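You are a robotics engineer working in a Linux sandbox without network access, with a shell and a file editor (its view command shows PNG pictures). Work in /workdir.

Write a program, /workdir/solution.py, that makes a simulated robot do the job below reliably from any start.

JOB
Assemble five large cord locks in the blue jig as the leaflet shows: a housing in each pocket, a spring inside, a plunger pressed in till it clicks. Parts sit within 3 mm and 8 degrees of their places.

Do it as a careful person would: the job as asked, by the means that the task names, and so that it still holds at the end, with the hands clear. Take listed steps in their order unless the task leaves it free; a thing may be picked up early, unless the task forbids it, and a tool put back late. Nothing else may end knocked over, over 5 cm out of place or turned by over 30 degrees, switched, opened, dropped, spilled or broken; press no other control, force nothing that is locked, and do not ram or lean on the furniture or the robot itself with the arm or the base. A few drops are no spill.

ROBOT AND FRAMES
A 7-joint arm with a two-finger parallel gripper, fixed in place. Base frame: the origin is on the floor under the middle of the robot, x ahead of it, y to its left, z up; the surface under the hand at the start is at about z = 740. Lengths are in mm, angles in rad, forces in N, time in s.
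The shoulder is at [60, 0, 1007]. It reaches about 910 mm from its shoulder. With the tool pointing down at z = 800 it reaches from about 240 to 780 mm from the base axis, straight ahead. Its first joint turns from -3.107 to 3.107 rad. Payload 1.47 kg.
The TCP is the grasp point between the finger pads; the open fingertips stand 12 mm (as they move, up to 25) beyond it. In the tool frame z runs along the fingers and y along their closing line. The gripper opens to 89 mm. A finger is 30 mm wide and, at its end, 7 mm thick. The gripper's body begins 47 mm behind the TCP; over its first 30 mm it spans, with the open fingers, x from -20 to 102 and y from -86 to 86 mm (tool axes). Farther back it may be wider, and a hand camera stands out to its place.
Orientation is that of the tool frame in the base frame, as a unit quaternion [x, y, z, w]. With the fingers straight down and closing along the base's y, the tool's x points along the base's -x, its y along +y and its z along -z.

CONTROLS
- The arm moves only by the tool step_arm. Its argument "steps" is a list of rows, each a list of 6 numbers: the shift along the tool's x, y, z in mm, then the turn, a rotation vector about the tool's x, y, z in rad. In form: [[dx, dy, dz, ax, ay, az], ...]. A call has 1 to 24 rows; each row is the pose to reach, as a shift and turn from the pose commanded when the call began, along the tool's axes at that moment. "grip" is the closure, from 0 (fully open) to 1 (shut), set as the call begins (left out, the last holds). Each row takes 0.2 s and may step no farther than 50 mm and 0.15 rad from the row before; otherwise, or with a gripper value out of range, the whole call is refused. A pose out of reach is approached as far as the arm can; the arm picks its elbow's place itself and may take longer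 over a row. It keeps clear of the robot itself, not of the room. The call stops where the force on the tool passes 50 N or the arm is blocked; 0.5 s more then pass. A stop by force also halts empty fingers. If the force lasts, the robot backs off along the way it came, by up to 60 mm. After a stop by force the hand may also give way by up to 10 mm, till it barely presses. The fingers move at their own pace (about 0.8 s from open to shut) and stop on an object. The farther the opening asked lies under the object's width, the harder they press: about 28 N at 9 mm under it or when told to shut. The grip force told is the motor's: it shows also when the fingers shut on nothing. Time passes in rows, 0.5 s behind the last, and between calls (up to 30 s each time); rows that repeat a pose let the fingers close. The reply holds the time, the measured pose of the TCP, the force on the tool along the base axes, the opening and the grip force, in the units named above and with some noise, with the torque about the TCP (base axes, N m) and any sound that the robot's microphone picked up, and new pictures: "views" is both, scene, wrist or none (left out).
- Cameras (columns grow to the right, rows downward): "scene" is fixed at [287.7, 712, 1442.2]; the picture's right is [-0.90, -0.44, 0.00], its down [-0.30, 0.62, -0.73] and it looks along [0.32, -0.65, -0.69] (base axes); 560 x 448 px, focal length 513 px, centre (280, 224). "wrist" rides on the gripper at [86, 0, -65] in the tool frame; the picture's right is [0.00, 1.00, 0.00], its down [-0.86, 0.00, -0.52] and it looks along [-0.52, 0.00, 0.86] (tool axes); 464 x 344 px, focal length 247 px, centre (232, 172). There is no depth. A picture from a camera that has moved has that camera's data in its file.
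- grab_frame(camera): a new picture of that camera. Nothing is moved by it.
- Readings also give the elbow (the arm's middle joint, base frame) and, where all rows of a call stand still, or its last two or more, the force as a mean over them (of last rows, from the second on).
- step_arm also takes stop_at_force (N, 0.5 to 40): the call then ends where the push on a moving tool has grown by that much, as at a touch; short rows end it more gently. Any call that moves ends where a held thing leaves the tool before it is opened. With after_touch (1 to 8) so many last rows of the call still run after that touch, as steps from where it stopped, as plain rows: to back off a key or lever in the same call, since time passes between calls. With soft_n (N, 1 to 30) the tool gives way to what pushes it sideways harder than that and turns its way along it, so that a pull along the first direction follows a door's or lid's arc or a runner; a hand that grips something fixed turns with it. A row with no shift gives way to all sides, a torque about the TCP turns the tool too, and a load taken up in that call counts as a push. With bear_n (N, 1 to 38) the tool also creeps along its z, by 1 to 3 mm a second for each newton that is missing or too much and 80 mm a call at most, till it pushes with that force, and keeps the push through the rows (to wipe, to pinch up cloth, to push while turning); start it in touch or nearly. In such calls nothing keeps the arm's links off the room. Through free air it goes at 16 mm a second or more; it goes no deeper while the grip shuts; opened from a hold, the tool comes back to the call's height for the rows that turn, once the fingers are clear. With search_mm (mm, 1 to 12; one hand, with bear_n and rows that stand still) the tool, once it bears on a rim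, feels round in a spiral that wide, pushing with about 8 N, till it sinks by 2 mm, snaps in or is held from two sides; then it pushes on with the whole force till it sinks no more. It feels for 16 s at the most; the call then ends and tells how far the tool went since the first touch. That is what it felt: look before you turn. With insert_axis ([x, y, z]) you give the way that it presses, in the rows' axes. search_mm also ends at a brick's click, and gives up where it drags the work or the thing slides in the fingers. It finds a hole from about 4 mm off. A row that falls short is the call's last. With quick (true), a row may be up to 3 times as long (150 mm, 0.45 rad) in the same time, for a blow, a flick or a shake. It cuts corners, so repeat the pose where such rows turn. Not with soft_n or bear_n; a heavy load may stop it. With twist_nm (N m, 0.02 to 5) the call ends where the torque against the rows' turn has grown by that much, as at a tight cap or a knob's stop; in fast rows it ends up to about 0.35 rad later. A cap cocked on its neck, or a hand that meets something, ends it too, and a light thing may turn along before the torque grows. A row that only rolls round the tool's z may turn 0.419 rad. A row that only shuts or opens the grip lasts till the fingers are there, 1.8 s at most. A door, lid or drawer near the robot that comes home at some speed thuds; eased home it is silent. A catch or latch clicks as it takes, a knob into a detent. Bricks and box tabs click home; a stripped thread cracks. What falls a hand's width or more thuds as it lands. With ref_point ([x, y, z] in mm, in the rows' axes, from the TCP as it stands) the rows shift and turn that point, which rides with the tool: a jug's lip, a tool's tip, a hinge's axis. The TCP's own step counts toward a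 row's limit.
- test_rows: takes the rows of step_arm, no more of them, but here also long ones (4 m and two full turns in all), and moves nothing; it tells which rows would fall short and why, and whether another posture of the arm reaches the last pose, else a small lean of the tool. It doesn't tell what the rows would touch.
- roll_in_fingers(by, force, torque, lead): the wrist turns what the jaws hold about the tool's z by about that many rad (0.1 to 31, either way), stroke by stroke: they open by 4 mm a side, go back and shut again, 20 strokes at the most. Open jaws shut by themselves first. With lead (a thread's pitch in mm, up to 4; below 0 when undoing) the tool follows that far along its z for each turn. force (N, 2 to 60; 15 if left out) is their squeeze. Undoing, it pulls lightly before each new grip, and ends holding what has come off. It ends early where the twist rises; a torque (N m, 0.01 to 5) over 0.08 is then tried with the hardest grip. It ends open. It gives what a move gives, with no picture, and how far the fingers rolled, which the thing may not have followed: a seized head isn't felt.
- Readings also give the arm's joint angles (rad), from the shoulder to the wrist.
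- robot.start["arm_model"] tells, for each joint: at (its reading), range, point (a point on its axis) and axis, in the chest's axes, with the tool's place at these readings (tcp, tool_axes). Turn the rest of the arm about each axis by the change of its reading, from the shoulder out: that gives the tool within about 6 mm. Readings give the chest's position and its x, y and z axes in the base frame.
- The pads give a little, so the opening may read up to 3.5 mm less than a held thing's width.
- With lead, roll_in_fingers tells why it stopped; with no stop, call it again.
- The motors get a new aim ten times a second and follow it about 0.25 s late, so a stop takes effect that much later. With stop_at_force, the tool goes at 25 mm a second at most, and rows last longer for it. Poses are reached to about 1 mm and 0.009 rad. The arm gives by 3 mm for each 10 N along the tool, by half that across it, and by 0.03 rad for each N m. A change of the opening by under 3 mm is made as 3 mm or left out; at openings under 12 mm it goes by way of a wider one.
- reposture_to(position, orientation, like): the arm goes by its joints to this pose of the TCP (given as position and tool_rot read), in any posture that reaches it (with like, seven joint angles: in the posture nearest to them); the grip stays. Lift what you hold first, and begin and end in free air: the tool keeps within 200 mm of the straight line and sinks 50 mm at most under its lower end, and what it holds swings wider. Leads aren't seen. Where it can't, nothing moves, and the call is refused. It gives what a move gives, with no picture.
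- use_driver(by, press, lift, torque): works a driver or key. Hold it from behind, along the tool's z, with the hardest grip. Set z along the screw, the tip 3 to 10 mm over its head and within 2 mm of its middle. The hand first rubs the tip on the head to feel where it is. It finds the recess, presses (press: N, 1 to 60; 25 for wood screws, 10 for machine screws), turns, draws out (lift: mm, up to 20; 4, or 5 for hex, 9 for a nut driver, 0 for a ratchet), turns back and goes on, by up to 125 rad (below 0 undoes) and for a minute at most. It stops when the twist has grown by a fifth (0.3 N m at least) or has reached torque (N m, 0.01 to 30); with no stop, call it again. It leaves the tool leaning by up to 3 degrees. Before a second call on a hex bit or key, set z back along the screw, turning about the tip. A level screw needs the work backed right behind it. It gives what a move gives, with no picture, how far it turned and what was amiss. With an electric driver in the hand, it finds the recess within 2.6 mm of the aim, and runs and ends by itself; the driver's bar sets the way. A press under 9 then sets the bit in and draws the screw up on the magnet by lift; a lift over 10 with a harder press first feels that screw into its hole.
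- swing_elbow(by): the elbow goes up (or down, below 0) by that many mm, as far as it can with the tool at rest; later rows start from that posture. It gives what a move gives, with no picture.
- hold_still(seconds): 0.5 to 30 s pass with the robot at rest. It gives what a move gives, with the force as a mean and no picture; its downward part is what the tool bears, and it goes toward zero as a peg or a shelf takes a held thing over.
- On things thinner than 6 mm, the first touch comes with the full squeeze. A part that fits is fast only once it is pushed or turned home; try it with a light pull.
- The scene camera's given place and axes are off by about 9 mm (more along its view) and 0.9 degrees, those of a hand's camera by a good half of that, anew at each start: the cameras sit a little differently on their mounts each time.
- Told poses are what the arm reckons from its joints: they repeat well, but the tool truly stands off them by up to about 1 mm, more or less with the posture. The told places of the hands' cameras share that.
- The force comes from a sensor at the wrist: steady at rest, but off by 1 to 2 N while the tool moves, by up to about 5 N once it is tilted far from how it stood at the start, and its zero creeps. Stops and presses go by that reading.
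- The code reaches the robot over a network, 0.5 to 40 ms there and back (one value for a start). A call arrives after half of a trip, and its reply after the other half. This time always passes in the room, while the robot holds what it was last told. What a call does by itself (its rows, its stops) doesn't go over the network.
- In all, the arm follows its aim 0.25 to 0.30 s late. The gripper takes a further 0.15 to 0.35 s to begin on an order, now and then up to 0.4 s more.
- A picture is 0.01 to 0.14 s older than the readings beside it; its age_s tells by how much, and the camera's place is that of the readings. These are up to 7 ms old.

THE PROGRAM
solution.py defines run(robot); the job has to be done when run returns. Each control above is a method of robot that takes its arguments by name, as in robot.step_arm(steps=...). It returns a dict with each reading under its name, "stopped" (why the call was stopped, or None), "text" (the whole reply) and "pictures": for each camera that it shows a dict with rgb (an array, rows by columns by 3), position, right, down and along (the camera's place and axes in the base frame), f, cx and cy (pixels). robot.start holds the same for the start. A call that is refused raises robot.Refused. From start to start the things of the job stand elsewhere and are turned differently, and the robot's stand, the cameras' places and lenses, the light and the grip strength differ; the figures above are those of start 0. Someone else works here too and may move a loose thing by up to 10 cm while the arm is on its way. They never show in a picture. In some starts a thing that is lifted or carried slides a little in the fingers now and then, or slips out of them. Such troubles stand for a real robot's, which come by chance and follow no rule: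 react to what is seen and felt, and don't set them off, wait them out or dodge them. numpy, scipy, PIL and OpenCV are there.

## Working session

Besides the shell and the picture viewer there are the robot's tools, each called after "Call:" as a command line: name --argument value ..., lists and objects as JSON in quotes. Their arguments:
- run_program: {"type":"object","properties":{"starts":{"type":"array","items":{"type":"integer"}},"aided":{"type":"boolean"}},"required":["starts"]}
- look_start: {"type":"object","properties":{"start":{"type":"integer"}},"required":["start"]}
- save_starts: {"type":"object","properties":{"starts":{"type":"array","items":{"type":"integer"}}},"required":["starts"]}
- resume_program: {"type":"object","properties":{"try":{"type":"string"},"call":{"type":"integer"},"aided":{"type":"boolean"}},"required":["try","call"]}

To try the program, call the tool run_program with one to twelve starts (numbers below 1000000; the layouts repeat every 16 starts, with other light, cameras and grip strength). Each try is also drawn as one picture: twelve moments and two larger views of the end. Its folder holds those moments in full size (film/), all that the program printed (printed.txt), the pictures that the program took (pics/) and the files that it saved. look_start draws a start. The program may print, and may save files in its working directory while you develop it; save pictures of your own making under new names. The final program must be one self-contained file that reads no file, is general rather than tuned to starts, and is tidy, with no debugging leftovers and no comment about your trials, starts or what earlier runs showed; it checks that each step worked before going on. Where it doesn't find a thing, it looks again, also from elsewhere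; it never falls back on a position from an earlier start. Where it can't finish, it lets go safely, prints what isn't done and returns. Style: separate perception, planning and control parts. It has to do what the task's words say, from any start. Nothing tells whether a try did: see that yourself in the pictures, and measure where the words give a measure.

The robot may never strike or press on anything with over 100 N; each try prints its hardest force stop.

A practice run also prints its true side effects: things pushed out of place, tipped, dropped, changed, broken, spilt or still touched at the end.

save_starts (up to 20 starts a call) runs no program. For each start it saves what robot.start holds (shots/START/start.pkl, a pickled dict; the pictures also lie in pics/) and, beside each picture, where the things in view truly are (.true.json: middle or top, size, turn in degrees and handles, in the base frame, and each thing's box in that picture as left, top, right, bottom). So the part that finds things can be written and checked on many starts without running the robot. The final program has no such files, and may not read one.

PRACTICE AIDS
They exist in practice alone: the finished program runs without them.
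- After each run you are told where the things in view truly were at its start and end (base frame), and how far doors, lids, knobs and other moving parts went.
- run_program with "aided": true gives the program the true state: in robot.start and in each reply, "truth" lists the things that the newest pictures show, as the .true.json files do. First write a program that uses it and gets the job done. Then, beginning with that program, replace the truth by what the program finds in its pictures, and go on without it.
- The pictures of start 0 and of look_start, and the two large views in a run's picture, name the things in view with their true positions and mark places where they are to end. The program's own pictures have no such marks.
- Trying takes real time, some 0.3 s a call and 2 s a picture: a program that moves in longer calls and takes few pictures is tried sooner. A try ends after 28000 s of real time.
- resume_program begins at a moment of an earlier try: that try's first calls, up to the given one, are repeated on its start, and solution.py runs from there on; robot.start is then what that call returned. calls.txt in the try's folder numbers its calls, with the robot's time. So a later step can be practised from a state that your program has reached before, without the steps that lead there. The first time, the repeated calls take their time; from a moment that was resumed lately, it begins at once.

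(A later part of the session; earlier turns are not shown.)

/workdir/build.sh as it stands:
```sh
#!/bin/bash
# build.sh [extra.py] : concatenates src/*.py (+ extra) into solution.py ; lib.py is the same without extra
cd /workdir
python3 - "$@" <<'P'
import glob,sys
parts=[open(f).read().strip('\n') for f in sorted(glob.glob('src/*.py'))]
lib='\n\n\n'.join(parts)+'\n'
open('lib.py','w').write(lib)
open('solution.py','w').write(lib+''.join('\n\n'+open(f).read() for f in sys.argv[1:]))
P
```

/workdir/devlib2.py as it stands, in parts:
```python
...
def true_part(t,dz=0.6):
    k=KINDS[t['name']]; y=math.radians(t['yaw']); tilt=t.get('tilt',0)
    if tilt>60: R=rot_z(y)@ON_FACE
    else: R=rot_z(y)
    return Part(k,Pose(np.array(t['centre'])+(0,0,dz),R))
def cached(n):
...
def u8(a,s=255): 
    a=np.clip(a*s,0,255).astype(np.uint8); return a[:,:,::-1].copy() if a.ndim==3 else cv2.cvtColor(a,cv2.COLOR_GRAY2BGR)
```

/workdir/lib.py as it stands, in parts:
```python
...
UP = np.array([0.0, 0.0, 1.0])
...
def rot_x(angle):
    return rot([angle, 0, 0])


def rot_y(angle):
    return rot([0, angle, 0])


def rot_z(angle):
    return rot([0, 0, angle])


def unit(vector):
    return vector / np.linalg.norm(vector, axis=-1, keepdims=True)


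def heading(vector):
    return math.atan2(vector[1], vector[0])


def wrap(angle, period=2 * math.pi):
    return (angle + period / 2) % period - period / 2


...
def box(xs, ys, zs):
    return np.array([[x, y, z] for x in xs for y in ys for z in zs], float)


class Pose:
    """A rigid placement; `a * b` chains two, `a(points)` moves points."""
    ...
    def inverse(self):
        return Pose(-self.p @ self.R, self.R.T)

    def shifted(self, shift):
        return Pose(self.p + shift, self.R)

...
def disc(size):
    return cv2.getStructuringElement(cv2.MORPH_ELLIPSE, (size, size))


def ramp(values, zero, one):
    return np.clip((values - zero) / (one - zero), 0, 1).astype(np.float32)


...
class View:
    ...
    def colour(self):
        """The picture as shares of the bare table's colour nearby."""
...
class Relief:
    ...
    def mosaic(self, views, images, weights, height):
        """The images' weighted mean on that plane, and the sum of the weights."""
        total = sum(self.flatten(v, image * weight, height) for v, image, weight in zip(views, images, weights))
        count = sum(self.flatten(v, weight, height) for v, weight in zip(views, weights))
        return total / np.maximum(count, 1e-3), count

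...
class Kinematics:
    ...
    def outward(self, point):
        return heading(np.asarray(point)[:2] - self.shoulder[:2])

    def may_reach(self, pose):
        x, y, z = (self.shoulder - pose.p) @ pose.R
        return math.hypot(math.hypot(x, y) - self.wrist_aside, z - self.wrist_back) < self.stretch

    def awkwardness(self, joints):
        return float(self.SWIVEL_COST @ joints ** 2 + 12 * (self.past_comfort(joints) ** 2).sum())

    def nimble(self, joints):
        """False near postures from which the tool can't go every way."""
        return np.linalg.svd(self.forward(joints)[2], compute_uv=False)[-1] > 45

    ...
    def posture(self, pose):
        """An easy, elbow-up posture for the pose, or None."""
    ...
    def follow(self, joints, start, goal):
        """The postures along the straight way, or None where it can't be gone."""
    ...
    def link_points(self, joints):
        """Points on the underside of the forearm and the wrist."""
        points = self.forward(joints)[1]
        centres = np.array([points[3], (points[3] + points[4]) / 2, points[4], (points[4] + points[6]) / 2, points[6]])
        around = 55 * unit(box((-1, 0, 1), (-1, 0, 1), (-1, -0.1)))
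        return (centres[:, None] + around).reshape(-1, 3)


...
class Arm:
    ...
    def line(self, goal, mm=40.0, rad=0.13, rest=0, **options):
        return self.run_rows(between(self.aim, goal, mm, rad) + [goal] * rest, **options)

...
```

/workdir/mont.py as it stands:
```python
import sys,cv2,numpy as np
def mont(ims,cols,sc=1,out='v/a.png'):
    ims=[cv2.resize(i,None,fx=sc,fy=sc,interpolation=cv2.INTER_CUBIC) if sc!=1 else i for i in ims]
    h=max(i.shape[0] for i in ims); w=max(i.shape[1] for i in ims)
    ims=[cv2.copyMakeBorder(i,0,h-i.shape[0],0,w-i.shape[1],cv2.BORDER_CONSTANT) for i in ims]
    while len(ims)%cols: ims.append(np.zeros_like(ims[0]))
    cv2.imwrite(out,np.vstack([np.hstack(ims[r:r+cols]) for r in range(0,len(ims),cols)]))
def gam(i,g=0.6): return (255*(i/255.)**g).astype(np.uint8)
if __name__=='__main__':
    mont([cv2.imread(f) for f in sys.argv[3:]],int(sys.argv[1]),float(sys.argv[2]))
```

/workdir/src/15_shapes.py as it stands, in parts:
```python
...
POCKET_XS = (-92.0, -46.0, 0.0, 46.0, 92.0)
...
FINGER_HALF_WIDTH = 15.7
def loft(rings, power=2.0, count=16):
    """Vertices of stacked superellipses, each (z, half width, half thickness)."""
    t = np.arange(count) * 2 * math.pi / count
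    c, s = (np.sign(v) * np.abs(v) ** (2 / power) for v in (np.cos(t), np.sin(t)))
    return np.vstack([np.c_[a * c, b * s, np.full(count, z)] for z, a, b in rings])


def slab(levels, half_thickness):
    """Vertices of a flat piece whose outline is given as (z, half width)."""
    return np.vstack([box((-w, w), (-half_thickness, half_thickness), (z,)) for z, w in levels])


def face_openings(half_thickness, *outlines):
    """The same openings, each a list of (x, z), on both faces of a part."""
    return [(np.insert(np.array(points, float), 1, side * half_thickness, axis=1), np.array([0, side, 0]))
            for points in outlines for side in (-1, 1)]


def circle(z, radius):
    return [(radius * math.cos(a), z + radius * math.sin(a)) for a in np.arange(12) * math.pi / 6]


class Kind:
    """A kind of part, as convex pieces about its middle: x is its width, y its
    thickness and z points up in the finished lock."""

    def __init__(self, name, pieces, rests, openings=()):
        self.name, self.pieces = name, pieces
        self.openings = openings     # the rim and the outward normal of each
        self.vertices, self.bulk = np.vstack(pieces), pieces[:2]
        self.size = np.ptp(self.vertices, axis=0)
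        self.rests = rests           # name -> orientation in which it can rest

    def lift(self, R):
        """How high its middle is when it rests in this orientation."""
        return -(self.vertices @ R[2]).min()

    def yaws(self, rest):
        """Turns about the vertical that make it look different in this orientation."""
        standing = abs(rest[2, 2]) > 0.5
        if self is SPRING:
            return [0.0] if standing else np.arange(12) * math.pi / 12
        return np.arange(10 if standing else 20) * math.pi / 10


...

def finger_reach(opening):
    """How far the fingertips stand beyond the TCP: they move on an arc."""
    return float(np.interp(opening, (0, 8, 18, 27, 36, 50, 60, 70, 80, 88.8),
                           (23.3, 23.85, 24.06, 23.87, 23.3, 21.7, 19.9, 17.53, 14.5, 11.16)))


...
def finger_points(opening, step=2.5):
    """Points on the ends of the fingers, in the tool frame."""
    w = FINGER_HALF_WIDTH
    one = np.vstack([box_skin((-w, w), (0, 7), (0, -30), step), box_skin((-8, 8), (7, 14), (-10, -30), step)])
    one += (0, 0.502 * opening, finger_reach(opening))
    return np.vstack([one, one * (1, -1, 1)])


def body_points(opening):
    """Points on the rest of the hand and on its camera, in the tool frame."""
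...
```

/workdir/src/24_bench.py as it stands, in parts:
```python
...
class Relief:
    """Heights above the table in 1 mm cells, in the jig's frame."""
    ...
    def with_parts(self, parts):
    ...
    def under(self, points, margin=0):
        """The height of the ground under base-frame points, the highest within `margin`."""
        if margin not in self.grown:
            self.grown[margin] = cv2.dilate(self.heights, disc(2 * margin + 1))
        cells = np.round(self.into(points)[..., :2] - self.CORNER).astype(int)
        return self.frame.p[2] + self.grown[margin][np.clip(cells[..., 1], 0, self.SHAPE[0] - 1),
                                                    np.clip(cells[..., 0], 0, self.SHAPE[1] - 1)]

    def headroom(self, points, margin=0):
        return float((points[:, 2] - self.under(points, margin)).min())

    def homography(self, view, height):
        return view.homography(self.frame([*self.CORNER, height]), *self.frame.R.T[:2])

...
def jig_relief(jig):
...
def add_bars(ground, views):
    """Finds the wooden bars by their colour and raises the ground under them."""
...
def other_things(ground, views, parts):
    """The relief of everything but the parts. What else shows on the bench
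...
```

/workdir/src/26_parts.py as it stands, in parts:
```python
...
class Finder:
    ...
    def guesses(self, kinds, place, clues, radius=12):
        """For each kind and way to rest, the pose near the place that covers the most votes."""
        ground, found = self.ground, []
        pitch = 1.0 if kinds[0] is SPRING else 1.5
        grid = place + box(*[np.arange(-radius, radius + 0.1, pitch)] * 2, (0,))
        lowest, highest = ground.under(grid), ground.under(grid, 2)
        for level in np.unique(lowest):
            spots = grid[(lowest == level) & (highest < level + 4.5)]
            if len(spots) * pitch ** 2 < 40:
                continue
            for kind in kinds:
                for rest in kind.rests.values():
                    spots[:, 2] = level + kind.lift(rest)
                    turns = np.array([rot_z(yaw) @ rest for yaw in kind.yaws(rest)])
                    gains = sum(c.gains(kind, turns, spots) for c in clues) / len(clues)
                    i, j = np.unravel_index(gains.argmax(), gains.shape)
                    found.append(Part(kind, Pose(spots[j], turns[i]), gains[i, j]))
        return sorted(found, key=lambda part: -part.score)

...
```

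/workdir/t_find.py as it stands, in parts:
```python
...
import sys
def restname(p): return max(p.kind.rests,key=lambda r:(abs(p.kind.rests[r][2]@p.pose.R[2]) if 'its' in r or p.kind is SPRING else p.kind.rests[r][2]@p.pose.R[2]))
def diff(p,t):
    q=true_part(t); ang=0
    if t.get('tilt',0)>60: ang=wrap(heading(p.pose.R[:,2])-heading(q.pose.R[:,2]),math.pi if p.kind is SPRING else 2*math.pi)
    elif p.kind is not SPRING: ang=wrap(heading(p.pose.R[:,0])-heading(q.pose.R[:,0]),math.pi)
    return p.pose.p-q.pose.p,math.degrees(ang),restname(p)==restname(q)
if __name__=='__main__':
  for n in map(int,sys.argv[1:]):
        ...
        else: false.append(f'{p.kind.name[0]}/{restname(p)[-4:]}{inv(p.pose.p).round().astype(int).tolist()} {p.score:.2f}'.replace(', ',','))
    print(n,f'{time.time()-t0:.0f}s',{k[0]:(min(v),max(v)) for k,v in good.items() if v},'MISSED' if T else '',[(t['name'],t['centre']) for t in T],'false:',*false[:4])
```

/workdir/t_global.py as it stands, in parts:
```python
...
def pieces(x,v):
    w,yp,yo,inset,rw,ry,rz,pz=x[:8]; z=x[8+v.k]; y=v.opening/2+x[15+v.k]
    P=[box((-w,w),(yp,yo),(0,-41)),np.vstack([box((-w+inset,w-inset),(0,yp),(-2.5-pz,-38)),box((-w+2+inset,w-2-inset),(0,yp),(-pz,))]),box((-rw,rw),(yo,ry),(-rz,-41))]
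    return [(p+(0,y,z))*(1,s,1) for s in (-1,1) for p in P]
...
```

View /workdir/v/a.png

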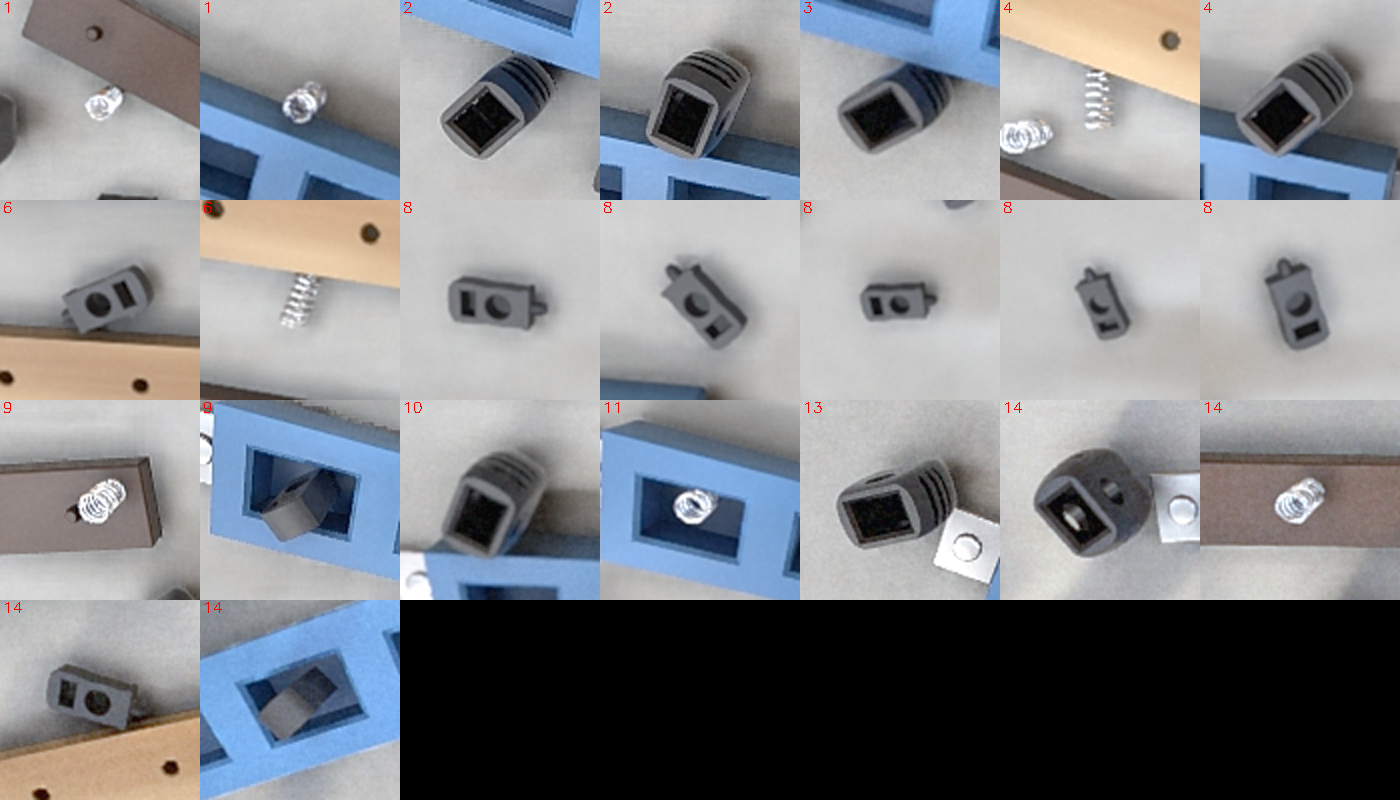

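```bash
cd /workdir && python3 - <<'E'
s=open('src/15_shapes.py').read()
a=s.index('class Kind:'); b=s.index('def finger_reach')
s=s[:a]+'''class Grip:
    """A way to pinch a part: along which of its axes, how wide it is there and
    the points (in its middle plane) where the pads can bear."""

    def __init__(self, axis, width, first, second, cost=0.0):
        self.axis, self.width, self.cost = axis, width, cost
        spans = [np.linspace(low, high, 1 + math.ceil(high - low)) for low, high in (first, second)]
        self.patch = box(*spans[:axis], (0,), *spans[axis:])


class Kind:
    """A kind of part, as convex pieces about its middle: x is its width, y its
    thickness and z points up in the finished lock."""

    def __init__(self, name, pieces, openings, rests, grips, seat, drop):
        self.name, self.pieces, self.grips = name, pieces, grips
        self.vertices, self.bulk = np.vstack(pieces), pieces[:2]
        self.size = np.ptp(self.vertices, axis=0)
        self.openings = openings     # the rim and the outward normal of each
        self.rests = rests           # the orientations in which it can rest, the likeliest first
        self.seat = seat             # the height of its middle in the jig
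        self.drop = drop             # from how far above that it slides home by itself

    def lift(self, R):
        """How high its middle is when it rests in this orientation."""
        return -(self.vertices @ R[2]).min()

    def yaws(self, rest):
        """Turns about the vertical that make it look different in this orientation."""
        standing = abs(rest[2, 2]) > 0.5
        if self is SPRING:
            return [0.0] if standing else np.arange(12) * math.pi / 12
        return np.arange(10 if standing else 20) * math.pi / 10


UPRIGHT, ON_FACE, ON_EDGE, UPSIDE_DOWN = np.eye(3), rot_x(math.pi / 2), rot_y(math.pi / 2), rot_x(math.pi)

HOUSING = Kind(
    "housing",
    [loft([(-18, 8.6, 6.1), (-15, 10.8, 7.9), (-10, 12.95, 8.45), (-4, 13.9, 8.85), (2, 14.1, 8.95),
           (8, 13.65, 8.95), (14, 12.0, 8.55), (18, 10.5, 7.5)], power=4.4, count=24)],
    openings=[(box((-8.3, 8.3), (-6.2, 6.2), (18,)), UP)] + face_openings(8.9, circle(7.5, 4.45)),
    rests=[UPRIGHT, ON_FACE, ON_EDGE, UPSIDE_DOWN],
    grips=[Grip(1, 17.9, (-7, 7), (-5, 10)), Grip(0, 28.2, (-4, 4), (-5, 6), 0.3), Grip(2, 36, (-6, 6), (-4, 4), 1)],
    seat=24.0, drop=5.0)
SPRING = Kind(
    "spring",
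    [loft([(-9, 4.4, 4.4), (9, 4.4, 4.4)])],
    openings=[],
    rests=[UPRIGHT, ON_FACE],
    grips=[Grip(0, 8.8, (-1, 1), (-9, 9)), Grip(2, 18, (-3, 3), (-3, 3), 1)],
    seat=18.0, drop=26.0)
PLUNGER = Kind(
    "plunger",
    [slab([(15.4, 2.6), (14.5, 5.7), (13.3, 6.55), (-10.4, 6.55)], 4.35),
     loft([(-10.4, 2.35, 2.35), (-13.5, 2.35, 2.35), (-15.4, 1.25, 1.25)], count=8),
     slab([(-8, 6.55), (-10.4, 6.9)], 4.35)],
    openings=face_openings(4.35, circle(-0.55, 4.35), [(x, z) for x in (-4.35, 4.35) for z in (6.5, 11.4)]),
    rests=[ON_FACE, ON_EDGE, UPRIGHT, UPSIDE_DOWN],
    grips=[Grip(0, 13.7, (-4, 4), (-10, 13)), Grip(1, 8.7, (-6, 6), (-10, 14)), Grip(2, 30.8, (-2, 2), (-1, 1), 0.5)],
    seat=38.6, drop=7.0)
KINDS = (HOUSING, SPRING, PLUNGER)   # in the leaflet's order


class Part:
    def __init__(self, kind, pose, score=0.0):
        self.kind, self.pose, self.score = kind, pose, score

    @property
    def vertices(self):
        return self.pose(self.kind.vertices)

    def end_for_end(self):
        """The part the other way round, with its body in the same place."""
        return Part(self.kind, self.pose * Pose([0, 0, 5 if self.kind is PLUNGER else 0], UPSIDE_DOWN))

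    def distance(self, point):
        return float(np.linalg.norm((self.pose.p - point)[:2]))


'''+s[b:]
open('src/15_shapes.py','w').write(s)
s=open('src/26_parts.py').read()
s=s.replace("for rest in kind.rests.values():","for rest in kind.rests:")
open('src/26_parts.py','w').write(s)
s=open('src/24_bench.py').read()
s=s.replace('''    def homography(self, view, height):''','''    def headrooms(self, places, offsets, margin=0):
        """The headroom of a set of points at each of many places."""
        points = places[:, None] + offsets
        return (points[..., 2] - self.under(points, margin)).min(axis=1)

    def homography(self, view, height):''')
open('src/24_bench.py','w').write(s)
s=open('devlib2.py').read()
s=s.replace("KINDS={","TKINDS={").replace("k=KINDS[","k=TKINDS[")
open('devlib2.py','w').write(s)
s=open('t_find.py').read()
s=s.replace("KINDS","TKINDS")
a=s.index('def restname'); b=s.index('def diff')
s=s[:a]+'''def restname(p):
    z=p.pose.R[2]
    if abs(z[2])>0.7: return 'upright' if z[2]>0 or p.kind is SPRING else 'upside down'
    return 'on its face' if abs(z[1])>abs(z[0]) or p.kind is SPRING else 'on its edge'
'''+s[b:]
open('t_find.py','w').write(s)
E
cat > src/32_grasps.py <<'E'
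# ======================================================================
# Planning: grasps and places
# ======================================================================

TILTS = np.radians([0, 10, -10, 20, -20, 30, -30, 35, -35, 40, -40, 45, -45, 50, 55, 60])
FINGER_GAPS = ((5.0, 2, 0.0), (2.5, 1, 0.4), (1.3, 0, 1.2))    # gap beside the part, margin to the ground, cost
RELEASE_GAP = 3.5


class Target:
    """Where a part is to come to rest, how far above that it may be let go, and
    how long a contact the pads must have for it."""

    def __init__(self, pose, drop, span, cost=0.0):
        self.pose, self.drop, self.span, self.cost = pose, drop, span, cost


class Move:
    """One pick and place: `hold` is the tool's pose in the part's frame."""

    def __init__(self, part, grip, opening, hold, target, drop, cost):
        self.part, self.grip, self.opening, self.hold = part, grip, opening, hold
        self.target, self.drop, self.cost = target, drop, cost

    @property
    def pick(self):
        return self.part.pose * self.hold

    @property
    def place(self):
        return self.target.pose.shifted(UP * self.drop) * self.hold


def spins(pose, count):
    return [pose * Pose(R=rot_z(2 * math.pi * k / count)) for k in range(count)]


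def stances(part):
    """The frames that fit the part equally well and put different axes between the fingers."""
    if part.kind is not SPRING:
        return [part]
    axis = part.pose.R[:, 2] * (1 if part.pose.R[2, 2] >= 0 else -1)
    across = unit(np.cross(UP if axis[2] < 0.99 else [0, 1, 0], axis))
    level = Part(SPRING, Pose(part.pose.p, np.c_[across, np.cross(axis, across), axis]))
    return [Part(SPRING, pose) for pose in spins(level.pose, 24)[:12]] if axis[2] > 0.9 else [level, level.end_for_end()]


def lean_cost(R):
    """What an orientation of the tool costs; infinite where the camera or one finger would hang low."""
    if abs(R[2, 1]) > 0.4 or R[2, 0] < -0.72 or R[2, 2] > -0.48:
        return math.inf
    return 0.5 * math.acos(min(1.0, -R[2, 2])) ** 2


def contact_spans(patch, places, R, reach):
    """For each place of the tool: how long the contact is, and how far off the pads' middle line."""
    local = (patch - places[:, None]) @ R
    touching = (np.abs(local[..., 0]) < FINGER_HALF_WIDTH - 2) & (local[..., 2] < reach - 0.7) & (local[..., 2] > -10)
    weights = touching / np.maximum(touching.sum(axis=1, keepdims=True), 1)
    middles = np.einsum("np,npk->nk", weights, local)
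    spread = np.einsum("np,npk->n", weights, (local - middles[:, None]) ** 2)
    return np.sqrt(12 * spread), np.abs(middles[:, 0])


class GraspPlanner:
    """Finds the cheapest way to take a part to one of some targets in one grasp."""

    def __init__(self, kinematics, relief, barred=()):
        self.kinematics, self.relief = kinematics, relief
        self.barred = barred         # poses of the tool that have failed
        self.postures = {}

    def posture_cost(self, pose):
        key = tuple(np.round(np.r_[pose.p / 4, pose.R.ravel() * 100]))
        if key not in self.postures:
            arm, cost = self.kinematics, math.inf
            joints = arm.posture(pose)
            if joints is not None and arm.nimble(joints) and self.relief.headroom(arm.link_points(joints), 8) > 10 \
                    and arm.follow(joints, pose, pose.shifted(40 * UP)):
                cost = 0.5 * arm.awkwardness(joints)
            self.postures[key] = cost
        return self.postures[key]

    def room(self, places, R, openings, margin):
        """How far the hand could sink from each place, with the fingers at any of these openings."""
        fingers = np.vstack([finger_points(opening, 3.0) for opening in openings]) @ R.T
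        body = body_points(max(openings)) @ R.T
        fingers, body = (points[points[:, 2] < fingers[:, 2].min() + top] for points, top in ((fingers, 45), (body, 130)))
        return np.minimum(self.relief.headrooms(places, fingers, margin) - 1, self.relief.headrooms(places, body, 6) - 5)

    def options(self, part, targets):
        """All pairs of a tool orientation and a target, with what they cost at the least."""
        for stance, grip, side in itertools.product(stances(part), part.kind.grips, (1, -1)):
            closing = side * stance.pose.R[:, grip.axis]
            if abs(closing[2]) < 0.4:
                down = unit(closing * closing[2] - UP)
                for tilt, target in itertools.product(TILTS, targets):
                    R = np.c_[np.cross(closing, down), closing, down] @ rot_y(tilt)
                    cost = grip.cost + target.cost + lean_cost(R) + lean_cost(target.pose.R @ stance.pose.R.T @ R)
                    if cost < math.inf:
                        yield cost, stance, grip, R, target

    def position(self, part, grip, R, target):
        """The best move with the tool in this orientation, or None."""
        reach, level = finger_reach(grip.width), unit(np.cross(R[:, 1], UP))
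        upward = np.cross(level, R[:, 1])
        grid = box(np.arange(-24, 24.1, 2), np.arange(-16, 22, 1.0), (0,))
        places = part.pose.p - reach * R[:, 2] + grid[:, :1] * level + grid[:, 1:2] * upward
        spans, aside = contact_spans(part.pose(grip.patch), places, R, reach)
        costs = 2 * np.clip(1 - spans / 13, 0, 1) ** 2 + 0.01 * aside
        places, costs = places[spans > target.span], costs[spans > target.span]
        carry = target.pose * part.pose.inverse()
        best = None
        for gap, margin, gap_cost in FINGER_GAPS:
            opening = grip.width + 2 * gap
            if not len(places) or (best is not None and best.cost < gap_cost):
                break
            room = self.room(places, R, (grip.width, opening), margin)
            free = room >= 0
            drops = np.maximum(0, -self.room(carry(places[free]), carry.R @ R, (grip.width + 2 * RELEASE_GAP,), 1))
            totals = gap_cost + costs[free] + 0.02 * np.maximum(0, 3 - room[free]) \
                + np.where(drops > target.drop, math.inf, 0.5 * np.exp(np.minimum(drops - target.drop, 0) / 3))
            if len(totals) and totals.min() < (math.inf if best is None else best.cost):
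                k = totals.argmin()
                best = Move(part, grip, opening, part.pose.inverse() * Pose(places[free][k], R), target, drops[k], totals[k])
        return best

    def best_move(self, part, targets):
        best = None
        for cost, stance, grip, R, target in sorted(self.options(part, targets), key=lambda option: option[0]):
            if best is not None and cost > best.cost - 0.15:
                break
            near = Pose(part.pose.p - 22 * R[:, 2] + 8 * UP, R)
            if any(np.abs(near.gap(pose) / (30, 30, 30, 0.3, 0.3, 0.3)).max() < 1 for pose in self.barred):
                continue
            far = target.pose.shifted(UP * target.drop) * stance.pose.inverse() * near
            if not (self.kinematics.may_reach(near) and self.kinematics.may_reach(far)):
                continue
            move = self.position(stance, grip, R, target)
            if move is not None and (best is None or cost + move.cost < best.cost):
                move.cost += cost + self.posture_cost(move.pick)
                move.cost += self.posture_cost(move.place) if move.cost < math.inf else 0
                if move.cost < (math.inf if best is None else best.cost):
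                    best = move
        return best


def seat_targets(kind, seat):
    return [Target(pose, kind.drop, 5.0) for pose in spins(seat, 4 if kind is SPRING else 2)]


def free_spots(relief, shoulder, count=2):
    """Places on the bare table in front of the jig, in easy reach and with room all round."""
    room = cv2.distanceTransform((relief.heights < 0.5).astype(np.uint8), cv2.DIST_L2, 5)
    local = box(np.arange(-200, 201, 10), np.arange(-200, -59, 10), (0,))
    cells = (local[:, :2] - Relief.CORNER).astype(int)
    places = relief.frame(local)
    merit = np.minimum(room[cells[:, 1], cells[:, 0]], 60) - 0.15 * np.abs(np.linalg.norm((places - shoulder)[:, :2], axis=1) - 460)
    spots = []
    for _ in range(count):
        spots.append(places[merit.argmax()])
        merit[np.linalg.norm(places - spots[-1], axis=1) < 70] = -math.inf
    return spots


def table_targets(kind, spot, outward):
    """Groups of equivalent ways to set a part down at the spot, the handiest first.
    The last ones lean, and let it tip over as it is let go."""
    rests = [(rest, 0.0) for rest in kind.rests[:2 if kind is SPRING else 3] if kind.lift(rest) < 15 or kind is HOUSING]
    rests += [(rot_x(0.8), 0.0)] if kind is PLUNGER else []
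    for rest, _ in rests:
        for turn in np.radians([90, -90, 45, -45, 135, -135, 0, 180]):
            pose = Pose(spot + UP * kind.lift(rest), rot_z(outward + turn) @ rest)
            yield [Target(same, 1.5, 1.5) for same in spins(pose, 4 if kind is SPRING else 2)]


def plan_move(planner, part, seat=None):
    """A move that takes the part to its seat, or else to a place on the table
    from which it can be taken there; without a seat, to any free place."""
    targets = [] if seat is None else seat_targets(part.kind, seat)
    direct = planner.best_move(part, targets)
    if direct is not None and direct.cost < 2.0:
        return direct
    fallback = None
    for spot in free_spots(planner.relief, planner.kinematics.shoulder):
        for group in table_targets(part.kind, spot, planner.kinematics.outward(spot)):
            onward = planner.best_move(Part(part.kind, group[0].pose), targets)
            handy = seat is None or (onward is not None and onward.cost < 1.8)
            move = planner.best_move(part, group) if handy or fallback is None else None
            if move is not None and handy:
                return move if direct is None or move.cost < direct.cost + 0.5 else direct
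            fallback = fallback or move
    return direct or fallback
E
cat > t_plan.py <<'E'
from devlib2 import *
from t_find import restname
import sys
def desc(P,k):
    t=math.degrees(math.asin(P.R[2,0])); y=math.degrees(wrap(heading(np.cross(UP,P.R[:,1]))-k.outward(P.p)))
    return f'tilt{t:4.0f} yaw{y:5.0f}'
def show(m,k,seat):
    if m is None: return 'NONE'
    direct=seat is not None and np.linalg.norm(m.target.pose.p-seat.p)<1
    tip=m.hold([0,0,24])
    return f"{'direct' if direct else 'STAGE '+restname(Part(m.part.kind,m.target.pose))} ax{m.grip.axis} gap{(m.opening-m.grip.width)/2:.1f} {desc(m.pick,k)} -> {desc(m.place,k)} tip{tip.round(0)} drop{m.drop:.1f} cost{m.cost:.2f}"
if __name__=='__main__':
  for n in map(int,sys.argv[1:]):
    D,V,cam,k,jig=cached(n); g=jig_relief(jig); S=V['survey']+V['jig'][:7]; bars=add_bars(g,S)
    P=[true_part(t,jig.p[2]-740-(0.6 if t.get('tilt',0)>60 and 'plunger' in t['name'] else 0)) for t in D['things']]
    ob=other_things(g,S,P); print('layout',n)
    for kind in KINDS:
        seated=[Part(HOUSING,jig*Pose([x,0,24])) for x in POCKET_XS] if kind is not HOUSING else []
        for i,p in enumerate([p for p in P if p.kind is kind]):
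            t0=time.time(); rest=[q for q in P if q is not p and KINDS.index(q.kind)>=KINDS.index(kind) and np.abs(jig.inverse()(q.pose.p)[:2]/(115,15)).max()>1]
            injig=np.abs(jig.inverse()(p.pose.p)[:2]/(115,15)).max()<1
            seat=None if injig else jig*Pose([POCKET_XS[i%5],0,kind.seat])
            m=plan_move(GraspPlanner(k,ob.with_parts(rest+([] if injig else seated))),p,seat)
            print(' ',kind.name[0],jig.inverse()(p.pose.p).round().astype(int),f'r{p.distance(k.shoulder):.0f}',show(m,k,seat),f'{time.time()-t0:.0f}s',flush=True)
E
./build.sh; export OMP_NUM_THREADS=1 OPENBLAS_NUM_THREADS=1; timeout 500 python3 t_plan.py 0
```

```text
layout 0
  h [ 109 -148   18] r438 direct ax1 gap5.0 tilt   0 yaw   43 -> tilt   0 yaw   65 tip[ 0.  0. -1.] drop0.0 cost0.12 1s
  h [-115 -156   18] r517 direct ax1 gap5.0 tilt   0 yaw  -78 -> tilt   0 yaw   69 tip[ 0.  0. -1.] drop0.0 cost0.14 0s
  h [-129  -52   18] r612 direct ax1 gap5.0 tilt   0 yaw   70 -> tilt   0 yaw   73 tip[ 0.  0. -1.] drop0.0 cost0.14 1s
  h [153  63  18] r644 direct ax1 gap5.0 tilt   0 yaw   -4 -> tilt   0 yaw -103 tip[ 0.  0. -1.] drop0.0 cost0.14 1s
  h [ 190 -170   18] r410 direct ax1 gap5.0 tilt   0 yaw  -46 -> tilt   0 yaw   81 tip[ 0.  0. -1.] drop0.0 cost0.13 0s
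  s [ 78 114   9] r701 direct ax0 gap5.0 tilt   0 yaw   82 -> tilt   0 yaw  -26 tip[  0. -10.   1.] drop24.1 cost0.65 91s
  s [-195   -2    9] r689 direct ax0 gap5.0 tilt   0 yaw   -3 -> tilt   0 yaw  -21 tip[0. 0. 1.] drop24.1 cost0.52 78s
  s [-66 124   9] r746 direct ax0 gap5.0 tilt  10 yaw  -19 -> tilt  10 yaw  -17 tip[ 0. -0.  3.] drop23.4 cost0.79 79s
  s [128 -89   9] r494 direct ax0 gap5.0 tilt   0 yaw   -6 -> tilt   0 yaw  -13 tip[0. 0. 1.] drop24.1 cost0.52 90s
  s [199  72   9] r652 direct ax0 gap5.0 tilt   0 yaw    2 -> tilt   0 yaw   -9 tip[0. 0. 1.] drop24.1 cost0.52 79s
  p [-203  -65    4] r642 STAGE on its face ax0 gap5.0 tilt  -0 yaw   88 -> tilt  -0 yaw    0 tip[ 0. -0.  2.] drop0.0 cost0.34 7s
  p [233 -96   4] r487 direct ax0 gap5.0 tilt  50 yaw   -2 -> tilt -40 yaw  158 tip[-0.  9. -2.] drop3.7 cost1.46 2s
  p [52 50  4] r643 STAGE on its face ax0 gap5.0 tilt   0 yaw   63 -> tilt   0 yaw    0 tip[0. 2. 2.] drop0.0 cost0.33 5s
  p [-32 -87   4] r537 direct ax0 gap5.0 tilt -40 yaw   91 -> tilt  50 yaw  -14 tip[-0.  7. -0.] drop3.3 cost1.28 2s
  p [  32 -110    4] r493 direct ax0 gap5.0 tilt  55 yaw  -19 -> tilt -35 yaw  171 tip[ 0. 10. -2.] drop4.0 cost1.47 2s
```

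```bash
cd /workdir && python3 - <<'E'
s=open('src/32_grasps.py').read()
s=s.replace('''def lean_cost(R):
    """What an orientation of the tool costs; infinite where the camera or one finger would hang low."""
    if abs(R[2, 1]) > 0.4 or R[2, 0] < -0.72 or R[2, 2] > -0.48:
        return math.inf
    return 0.5 * math.acos(min(1.0, -R[2, 2])) ** 2
''','''def lean_cost(R, outward):
    """What an orientation of the tool costs; infinite where the camera or one finger would hang low."""
    if abs(R[2, 1]) > 0.4 or R[2, 0] < -0.72 or R[2, 2] > -0.48:
        return math.inf
    return 0.5 * math.acos(min(1.0, -R[2, 2])) ** 2 + 0.01 * wrap(heading(R[:, 1]) + math.pi / 2 - outward) ** 4
''')
s=s.replace('''                    cost = grip.cost + target.cost + lean_cost(R) + lean_cost(target.pose.R @ stance.pose.R.T @ R)
''','''                    cost = grip.cost + target.cost + lean_cost(R, outward(part.pose.p)) \\
                        + lean_cost(target.pose.R @ stance.pose.R.T @ R, outward(target.pose.p))
''')
s=s.replace('''what they cost at the least."""
''','''what they cost at the least."""
        outward = self.kinematics.outward
''')
s=s.replace("costs = 2 * np.clip(1 - spans / 13, 0, 1) ** 2 + 0.01 * aside","costs = 2 * ramp(spans, 8, 0) ** 2 + 0.12 * ramp(spans, 14, 0) + 0.01 * aside")
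s=s.replace('''            totals = gap_cost + costs[free] + 0.02 * np.maximum(0, 3 - room[free]) \\
                + np.where(drops > target.drop, math.inf, 0.5 * np.exp(np.minimum(drops - target.drop, 0) / 3))
''','''            totals = gap_cost + costs[free] + 0.03 * ramp(room[free], 3, 0) + 0.015 * (drops - drops.min(initial=99)) \\
                + np.where(drops > target.drop, math.inf, 0.4 * ramp(target.drop - drops, 1.5, 0))
''')
s=s.replace("if best is not None and cost > best.cost - 0.15:","if best is not None and cost > best.cost - 0.25:")
s=s.replace("cost = 0.5 * arm.awkwardness(joints)","cost = 0.3 * arm.awkwardness(joints)")
s=s.replace('''    return [Target(pose, kind.drop, 5.0) for pose in spins(seat, 4 if kind is SPRING else 2)]
''','''    """A spring goes in best with the fingers closing across the housing, where it has the least room."""
    if kind is SPRING:
        return [Target(pose, kind.drop, 5.0, cost) for pose, cost in zip(spins(seat, 4), (0.2, 0, 0.2, 0))]
    return [Target(pose, kind.drop, 5.0) for pose in spins(seat, 2)]
''')
s=s.replace("direct.cost < 2.0","direct.cost < 1.4").replace("onward.cost < 1.8","onward.cost < 1.4").replace("move.cost < direct.cost + 0.5","move.cost < direct.cost")
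open('src/32_grasps.py','w').write(s)
E
./build.sh; export OMP_NUM_THREADS=1 OPENBLAS_NUM_THREADS=1; (timeout 550 python3 t_plan.py 0 1 2 3 4 5 6 7 > v/o1.txt 2>&1 &  timeout 550 python3 t_plan.py 8 9 10 11 12 13 14 15 > v/o2.txt 2>&1; wait); head -16 v/o1.txt;  cat v/o1.txt v/o2.txt | tail -n +17 | grep -E 'layout|NONE|gap[12]|ax2|cost[1-9]\.[5-9]|cost[2-9]| [1-9][0-9]+s|Error|r[89][0-9][0-9]'
```

```text
layout 0
  h [ 109 -148   18] r438 direct ax1 gap5.0 tilt   0 yaw   43 -> tilt   0 yaw   65 tip[0. 0. 6.] drop0.0 cost0.04 1s
  h [-115 -156   18] r517 direct ax1 gap5.0 tilt   0 yaw  -78 -> tilt   0 yaw   69 tip[0. 0. 7.] drop0.0 cost0.08 1s
  h [-129  -52   18] r612 direct ax1 gap5.0 tilt   0 yaw   70 -> tilt   0 yaw   73 tip[0. 0. 3.] drop0.0 cost0.08 0s
  h [153  63  18] r644 direct ax1 gap5.0 tilt   0 yaw   -4 -> tilt   0 yaw   77 tip[0. 0. 2.] drop0.0 cost0.05 0s
  h [ 190 -170   18] r410 direct ax1 gap5.0 tilt   0 yaw  -46 -> tilt   0 yaw   81 tip[0. 0. 5.] drop0.0 cost0.07 0s
  s [ 78 114   9] r701 direct ax0 gap5.0 tilt   0 yaw   68 -> tilt   0 yaw   66 tip[ 0. 14.  1.] drop24.1 cost0.27 2s
  s [-195   -2    9] r689 direct ax0 gap5.0 tilt   0 yaw   -3 -> tilt   0 yaw   69 tip[0. 0. 1.] drop24.1 cost0.13 0s
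  s [-66 124   9] r746 direct ax0 gap5.0 tilt  10 yaw  -19 -> tilt  10 yaw   73 tip[ 0. -0.  3.] drop23.4 cost0.26 1s
  s [128 -89   9] r494 direct ax0 gap5.0 tilt   0 yaw   -6 -> tilt   0 yaw   77 tip[0. 0. 1.] drop24.1 cost0.14 0s
  s [199  72   9] r652 direct ax0 gap5.0 tilt   0 yaw    2 -> tilt   0 yaw   81 tip[0. 0. 1.] drop24.1 cost0.15 0s
  p [-203  -65    4] r642 STAGE on its face ax0 gap5.0 tilt  -0 yaw   88 -> tilt  -0 yaw    0 tip[0. 2. 2.] drop0.0 cost0.08 5s
  p [233 -96   4] r487 STAGE on its face ax2 gap5.0 tilt   0 yaw   88 -> tilt   0 yaw  -90 tip[-0. -2.  0.] drop0.0 cost0.92 3s
  p [52 50  4] r643 STAGE on its face ax0 gap5.0 tilt   0 yaw   63 -> tilt   0 yaw    0 tip[0. 3. 2.] drop0.0 cost0.03 1s
  p [-32 -87   4] r537 direct ax0 gap5.0 tilt -40 yaw   91 -> tilt  50 yaw  -14 tip[-0.  7.  2.] drop1.3 cost0.98 1s
  p [  32 -110    4] r493 STAGE on its face ax2 gap5.0 tilt   0 yaw   72 -> tilt   0 yaw  -90 tip[ 0. -2.  0.] drop0.0 cost0.88 3s
layout 1
  p [-109   41    4] r707 STAGE on its face ax2 gap5.0 tilt  10 yaw   -3 -> tilt  10 yaw  -90 tip[-8. -0.  0.] drop0.0 cost1.00 3s
layout 2
  s [170 168   9] r698 direct ax0 gap5.0 tilt  30 yaw  -16 -> tilt  30 yaw   76 tip[  0. -12.   9.] drop24.0 cost0.67 33s
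layout 3
layout 4
  s [-48 135   4] r767 NONE 361s
  p [185 186   4] r767 STAGE on its face ax2 gap5.0 tilt  35 yaw   -3 -> tilt  35 yaw   90 tip[10.  6.  0.] drop0.0 cost1.79 1s
  p [-150  164    4] r835 STAGE on its face ax0 gap5.0 tilt  40 yaw   28 -> tilt  40 yaw  136 tip[-0.  7. -4.] drop0.0 cost1.10 6s
layout 5
  p [23 41  4] r629 STAGE on its face ax0 gap2.5 tilt -10 yaw   56 -> tilt -10 yaw    0 tip[ 0. -0. 20.] drop0.0 cost0.66 4s
layout 6
layout 8
  s [-200  161    9] r832 direct ax0 gap5.0 tilt  35 yaw    3 -> tilt  35 yaw   82 tip[ -0. -10.  10.] drop24.1 cost0.77 2s
  p [ 200 -211    4] r368 STAGE on its face ax2 gap5.0 tilt  -0 yaw  -75 -> tilt  -0 yaw   90 tip[ 0. -2.  0.] drop0.0 cost0.89 3s
layout 9
  h [235 157  18] r817 direct ax1 gap5.0 tilt  40 yaw   39 -> tilt  40 yaw  -91 tip[ 4. -0.  8.] drop1.0 cost0.76 1s
  s [-126  180    9] r854 direct ax0 gap5.0 tilt  45 yaw    1 -> tilt  45 yaw   75 tip[  0. -10.  12.] drop24.2 cost0.99 1s
  p [189 166   4] r819 STAGE on its face ax0 gap5.0 tilt  35 yaw  -16 -> tilt  35 yaw    0 tip[ 0.  6. 16.] drop0.0 cost0.55 1s
  p [-92  -2  22] r670 STAGE on its edge ax1 gap5.0 tilt  60 yaw  -68 -> tilt -30 yaw   87 tip[-2. -0. 15.] drop0.1 cost1.41 23s
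  p [251  54   4] r720 NONE 154s
layout 10
layout 11
  s [-92   4  15] r657 STAGE upright ax0 gap2.5 tilt -10 yaw  -15 -> tilt -10 yaw    0 tip[ 0. 12. 10.] drop0.0 cost1.51 162s
  p [   7 -206    4] r430 STAGE on its face ax2 gap5.0 tilt  -0 yaw   78 -> tilt  -0 yaw  -90 tip[ 0. -2.  0.] drop0.0 cost0.89 2s
  p [-157  131    4] r797 STAGE on its face ax2 gap5.0 tilt  30 yaw  -18 -> tilt  30 yaw  -90 tip[-10.   5.   0.] drop0.0 cost1.56 1s
layout 12
  s [-58 176   9] r757 direct ax0 gap5.0 tilt  50 yaw   12 -> tilt  50 yaw  -84 tip[-0. -8. 13.] drop24.1 cost1.31 41s
  p [-136  151    4] r740 STAGE on its face ax0 gap5.0 tilt -30 yaw -112 -> tilt -30 yaw   90 tip[-0.  5.  8.] drop0.0 cost0.74 10s
  p [-69 -69   4] r513 STAGE on its face ax0 gap5.0 tilt   0 yaw  -65 -> tilt   0 yaw  -90 tip[ 0. -0.  2.] drop0.0 cost0.12 11s
  p [-204   30    4] r637 STAGE on its face ax0 gap5.0 tilt   0 yaw   36 -> tilt   0 yaw   90 tip[-0.  3.  2.] drop0.0 cost0.09 10s
  p [222  93   4] r715 STAGE on its face ax0 gap5.0 tilt  10 yaw   17 -> tilt  10 yaw   92 tip[-0.  2.  8.] drop0.0 cost0.15 10s
layout 13
  s [145 180   9] r712 direct ax0 gap5.0 tilt  30 yaw    5 -> tilt  30 yaw   72 tip[  0. -12.   9.] drop24.0 cost0.64 25s
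  p [-88  54   4] r608 STAGE on its face ax0 gap2.5 tilt  10 yaw  101 -> tilt  10 yaw    0 tip[ 0.  2. 10.] drop0.0 cost0.65 5s
  p [246  16   4] r570 STAGE on its face ax2 gap5.0 tilt   0 yaw  -75 -> tilt   0 yaw   90 tip[ 0. -2.  0.] drop0.0 cost0.89 3s
```

```bash
cd /workdir && export OMP_NUM_THREADS=1 OPENBLAS_NUM_THREADS=1 && cat > t_obs.py <<'E'
from devlib2 import *
from mont import mont
import sys
ims=[]
for n in map(int,sys.argv[1:]):
    D,V,cam,k,jig=cached(n); g=jig_relief(jig); S=V['survey']+V['jig'][:7]; bars=add_bars(g,S)
    P=[true_part(t,jig.p[2]-740) for t in D['things']]
    t0=time.time(); ob=other_things(g,S,P); print(n,time.time()-t0)
    m=np.dstack([g.mosaic(S,[v.colour[...,c] for v in S],[v.unmasked for v in S],8)[0] for c in range(3)])
    im=u8(m,170); h=ob.with_parts(P).heights
    e=cv2.morphologyEx(np.minimum(h,126),cv2.MORPH_GRADIENT,disc(3))>5
    im[e]=(0,0,255); im[(h>120)]//=2
    ims.append(im[::-1].copy())
mont(ims,2,0.8)
E
python3 t_obs.py 4 9 12 14
```

```text
4 2.2313334941864014
9 2.098390817642212
12 1.9569787979125977
14 1.5813910961151123
```

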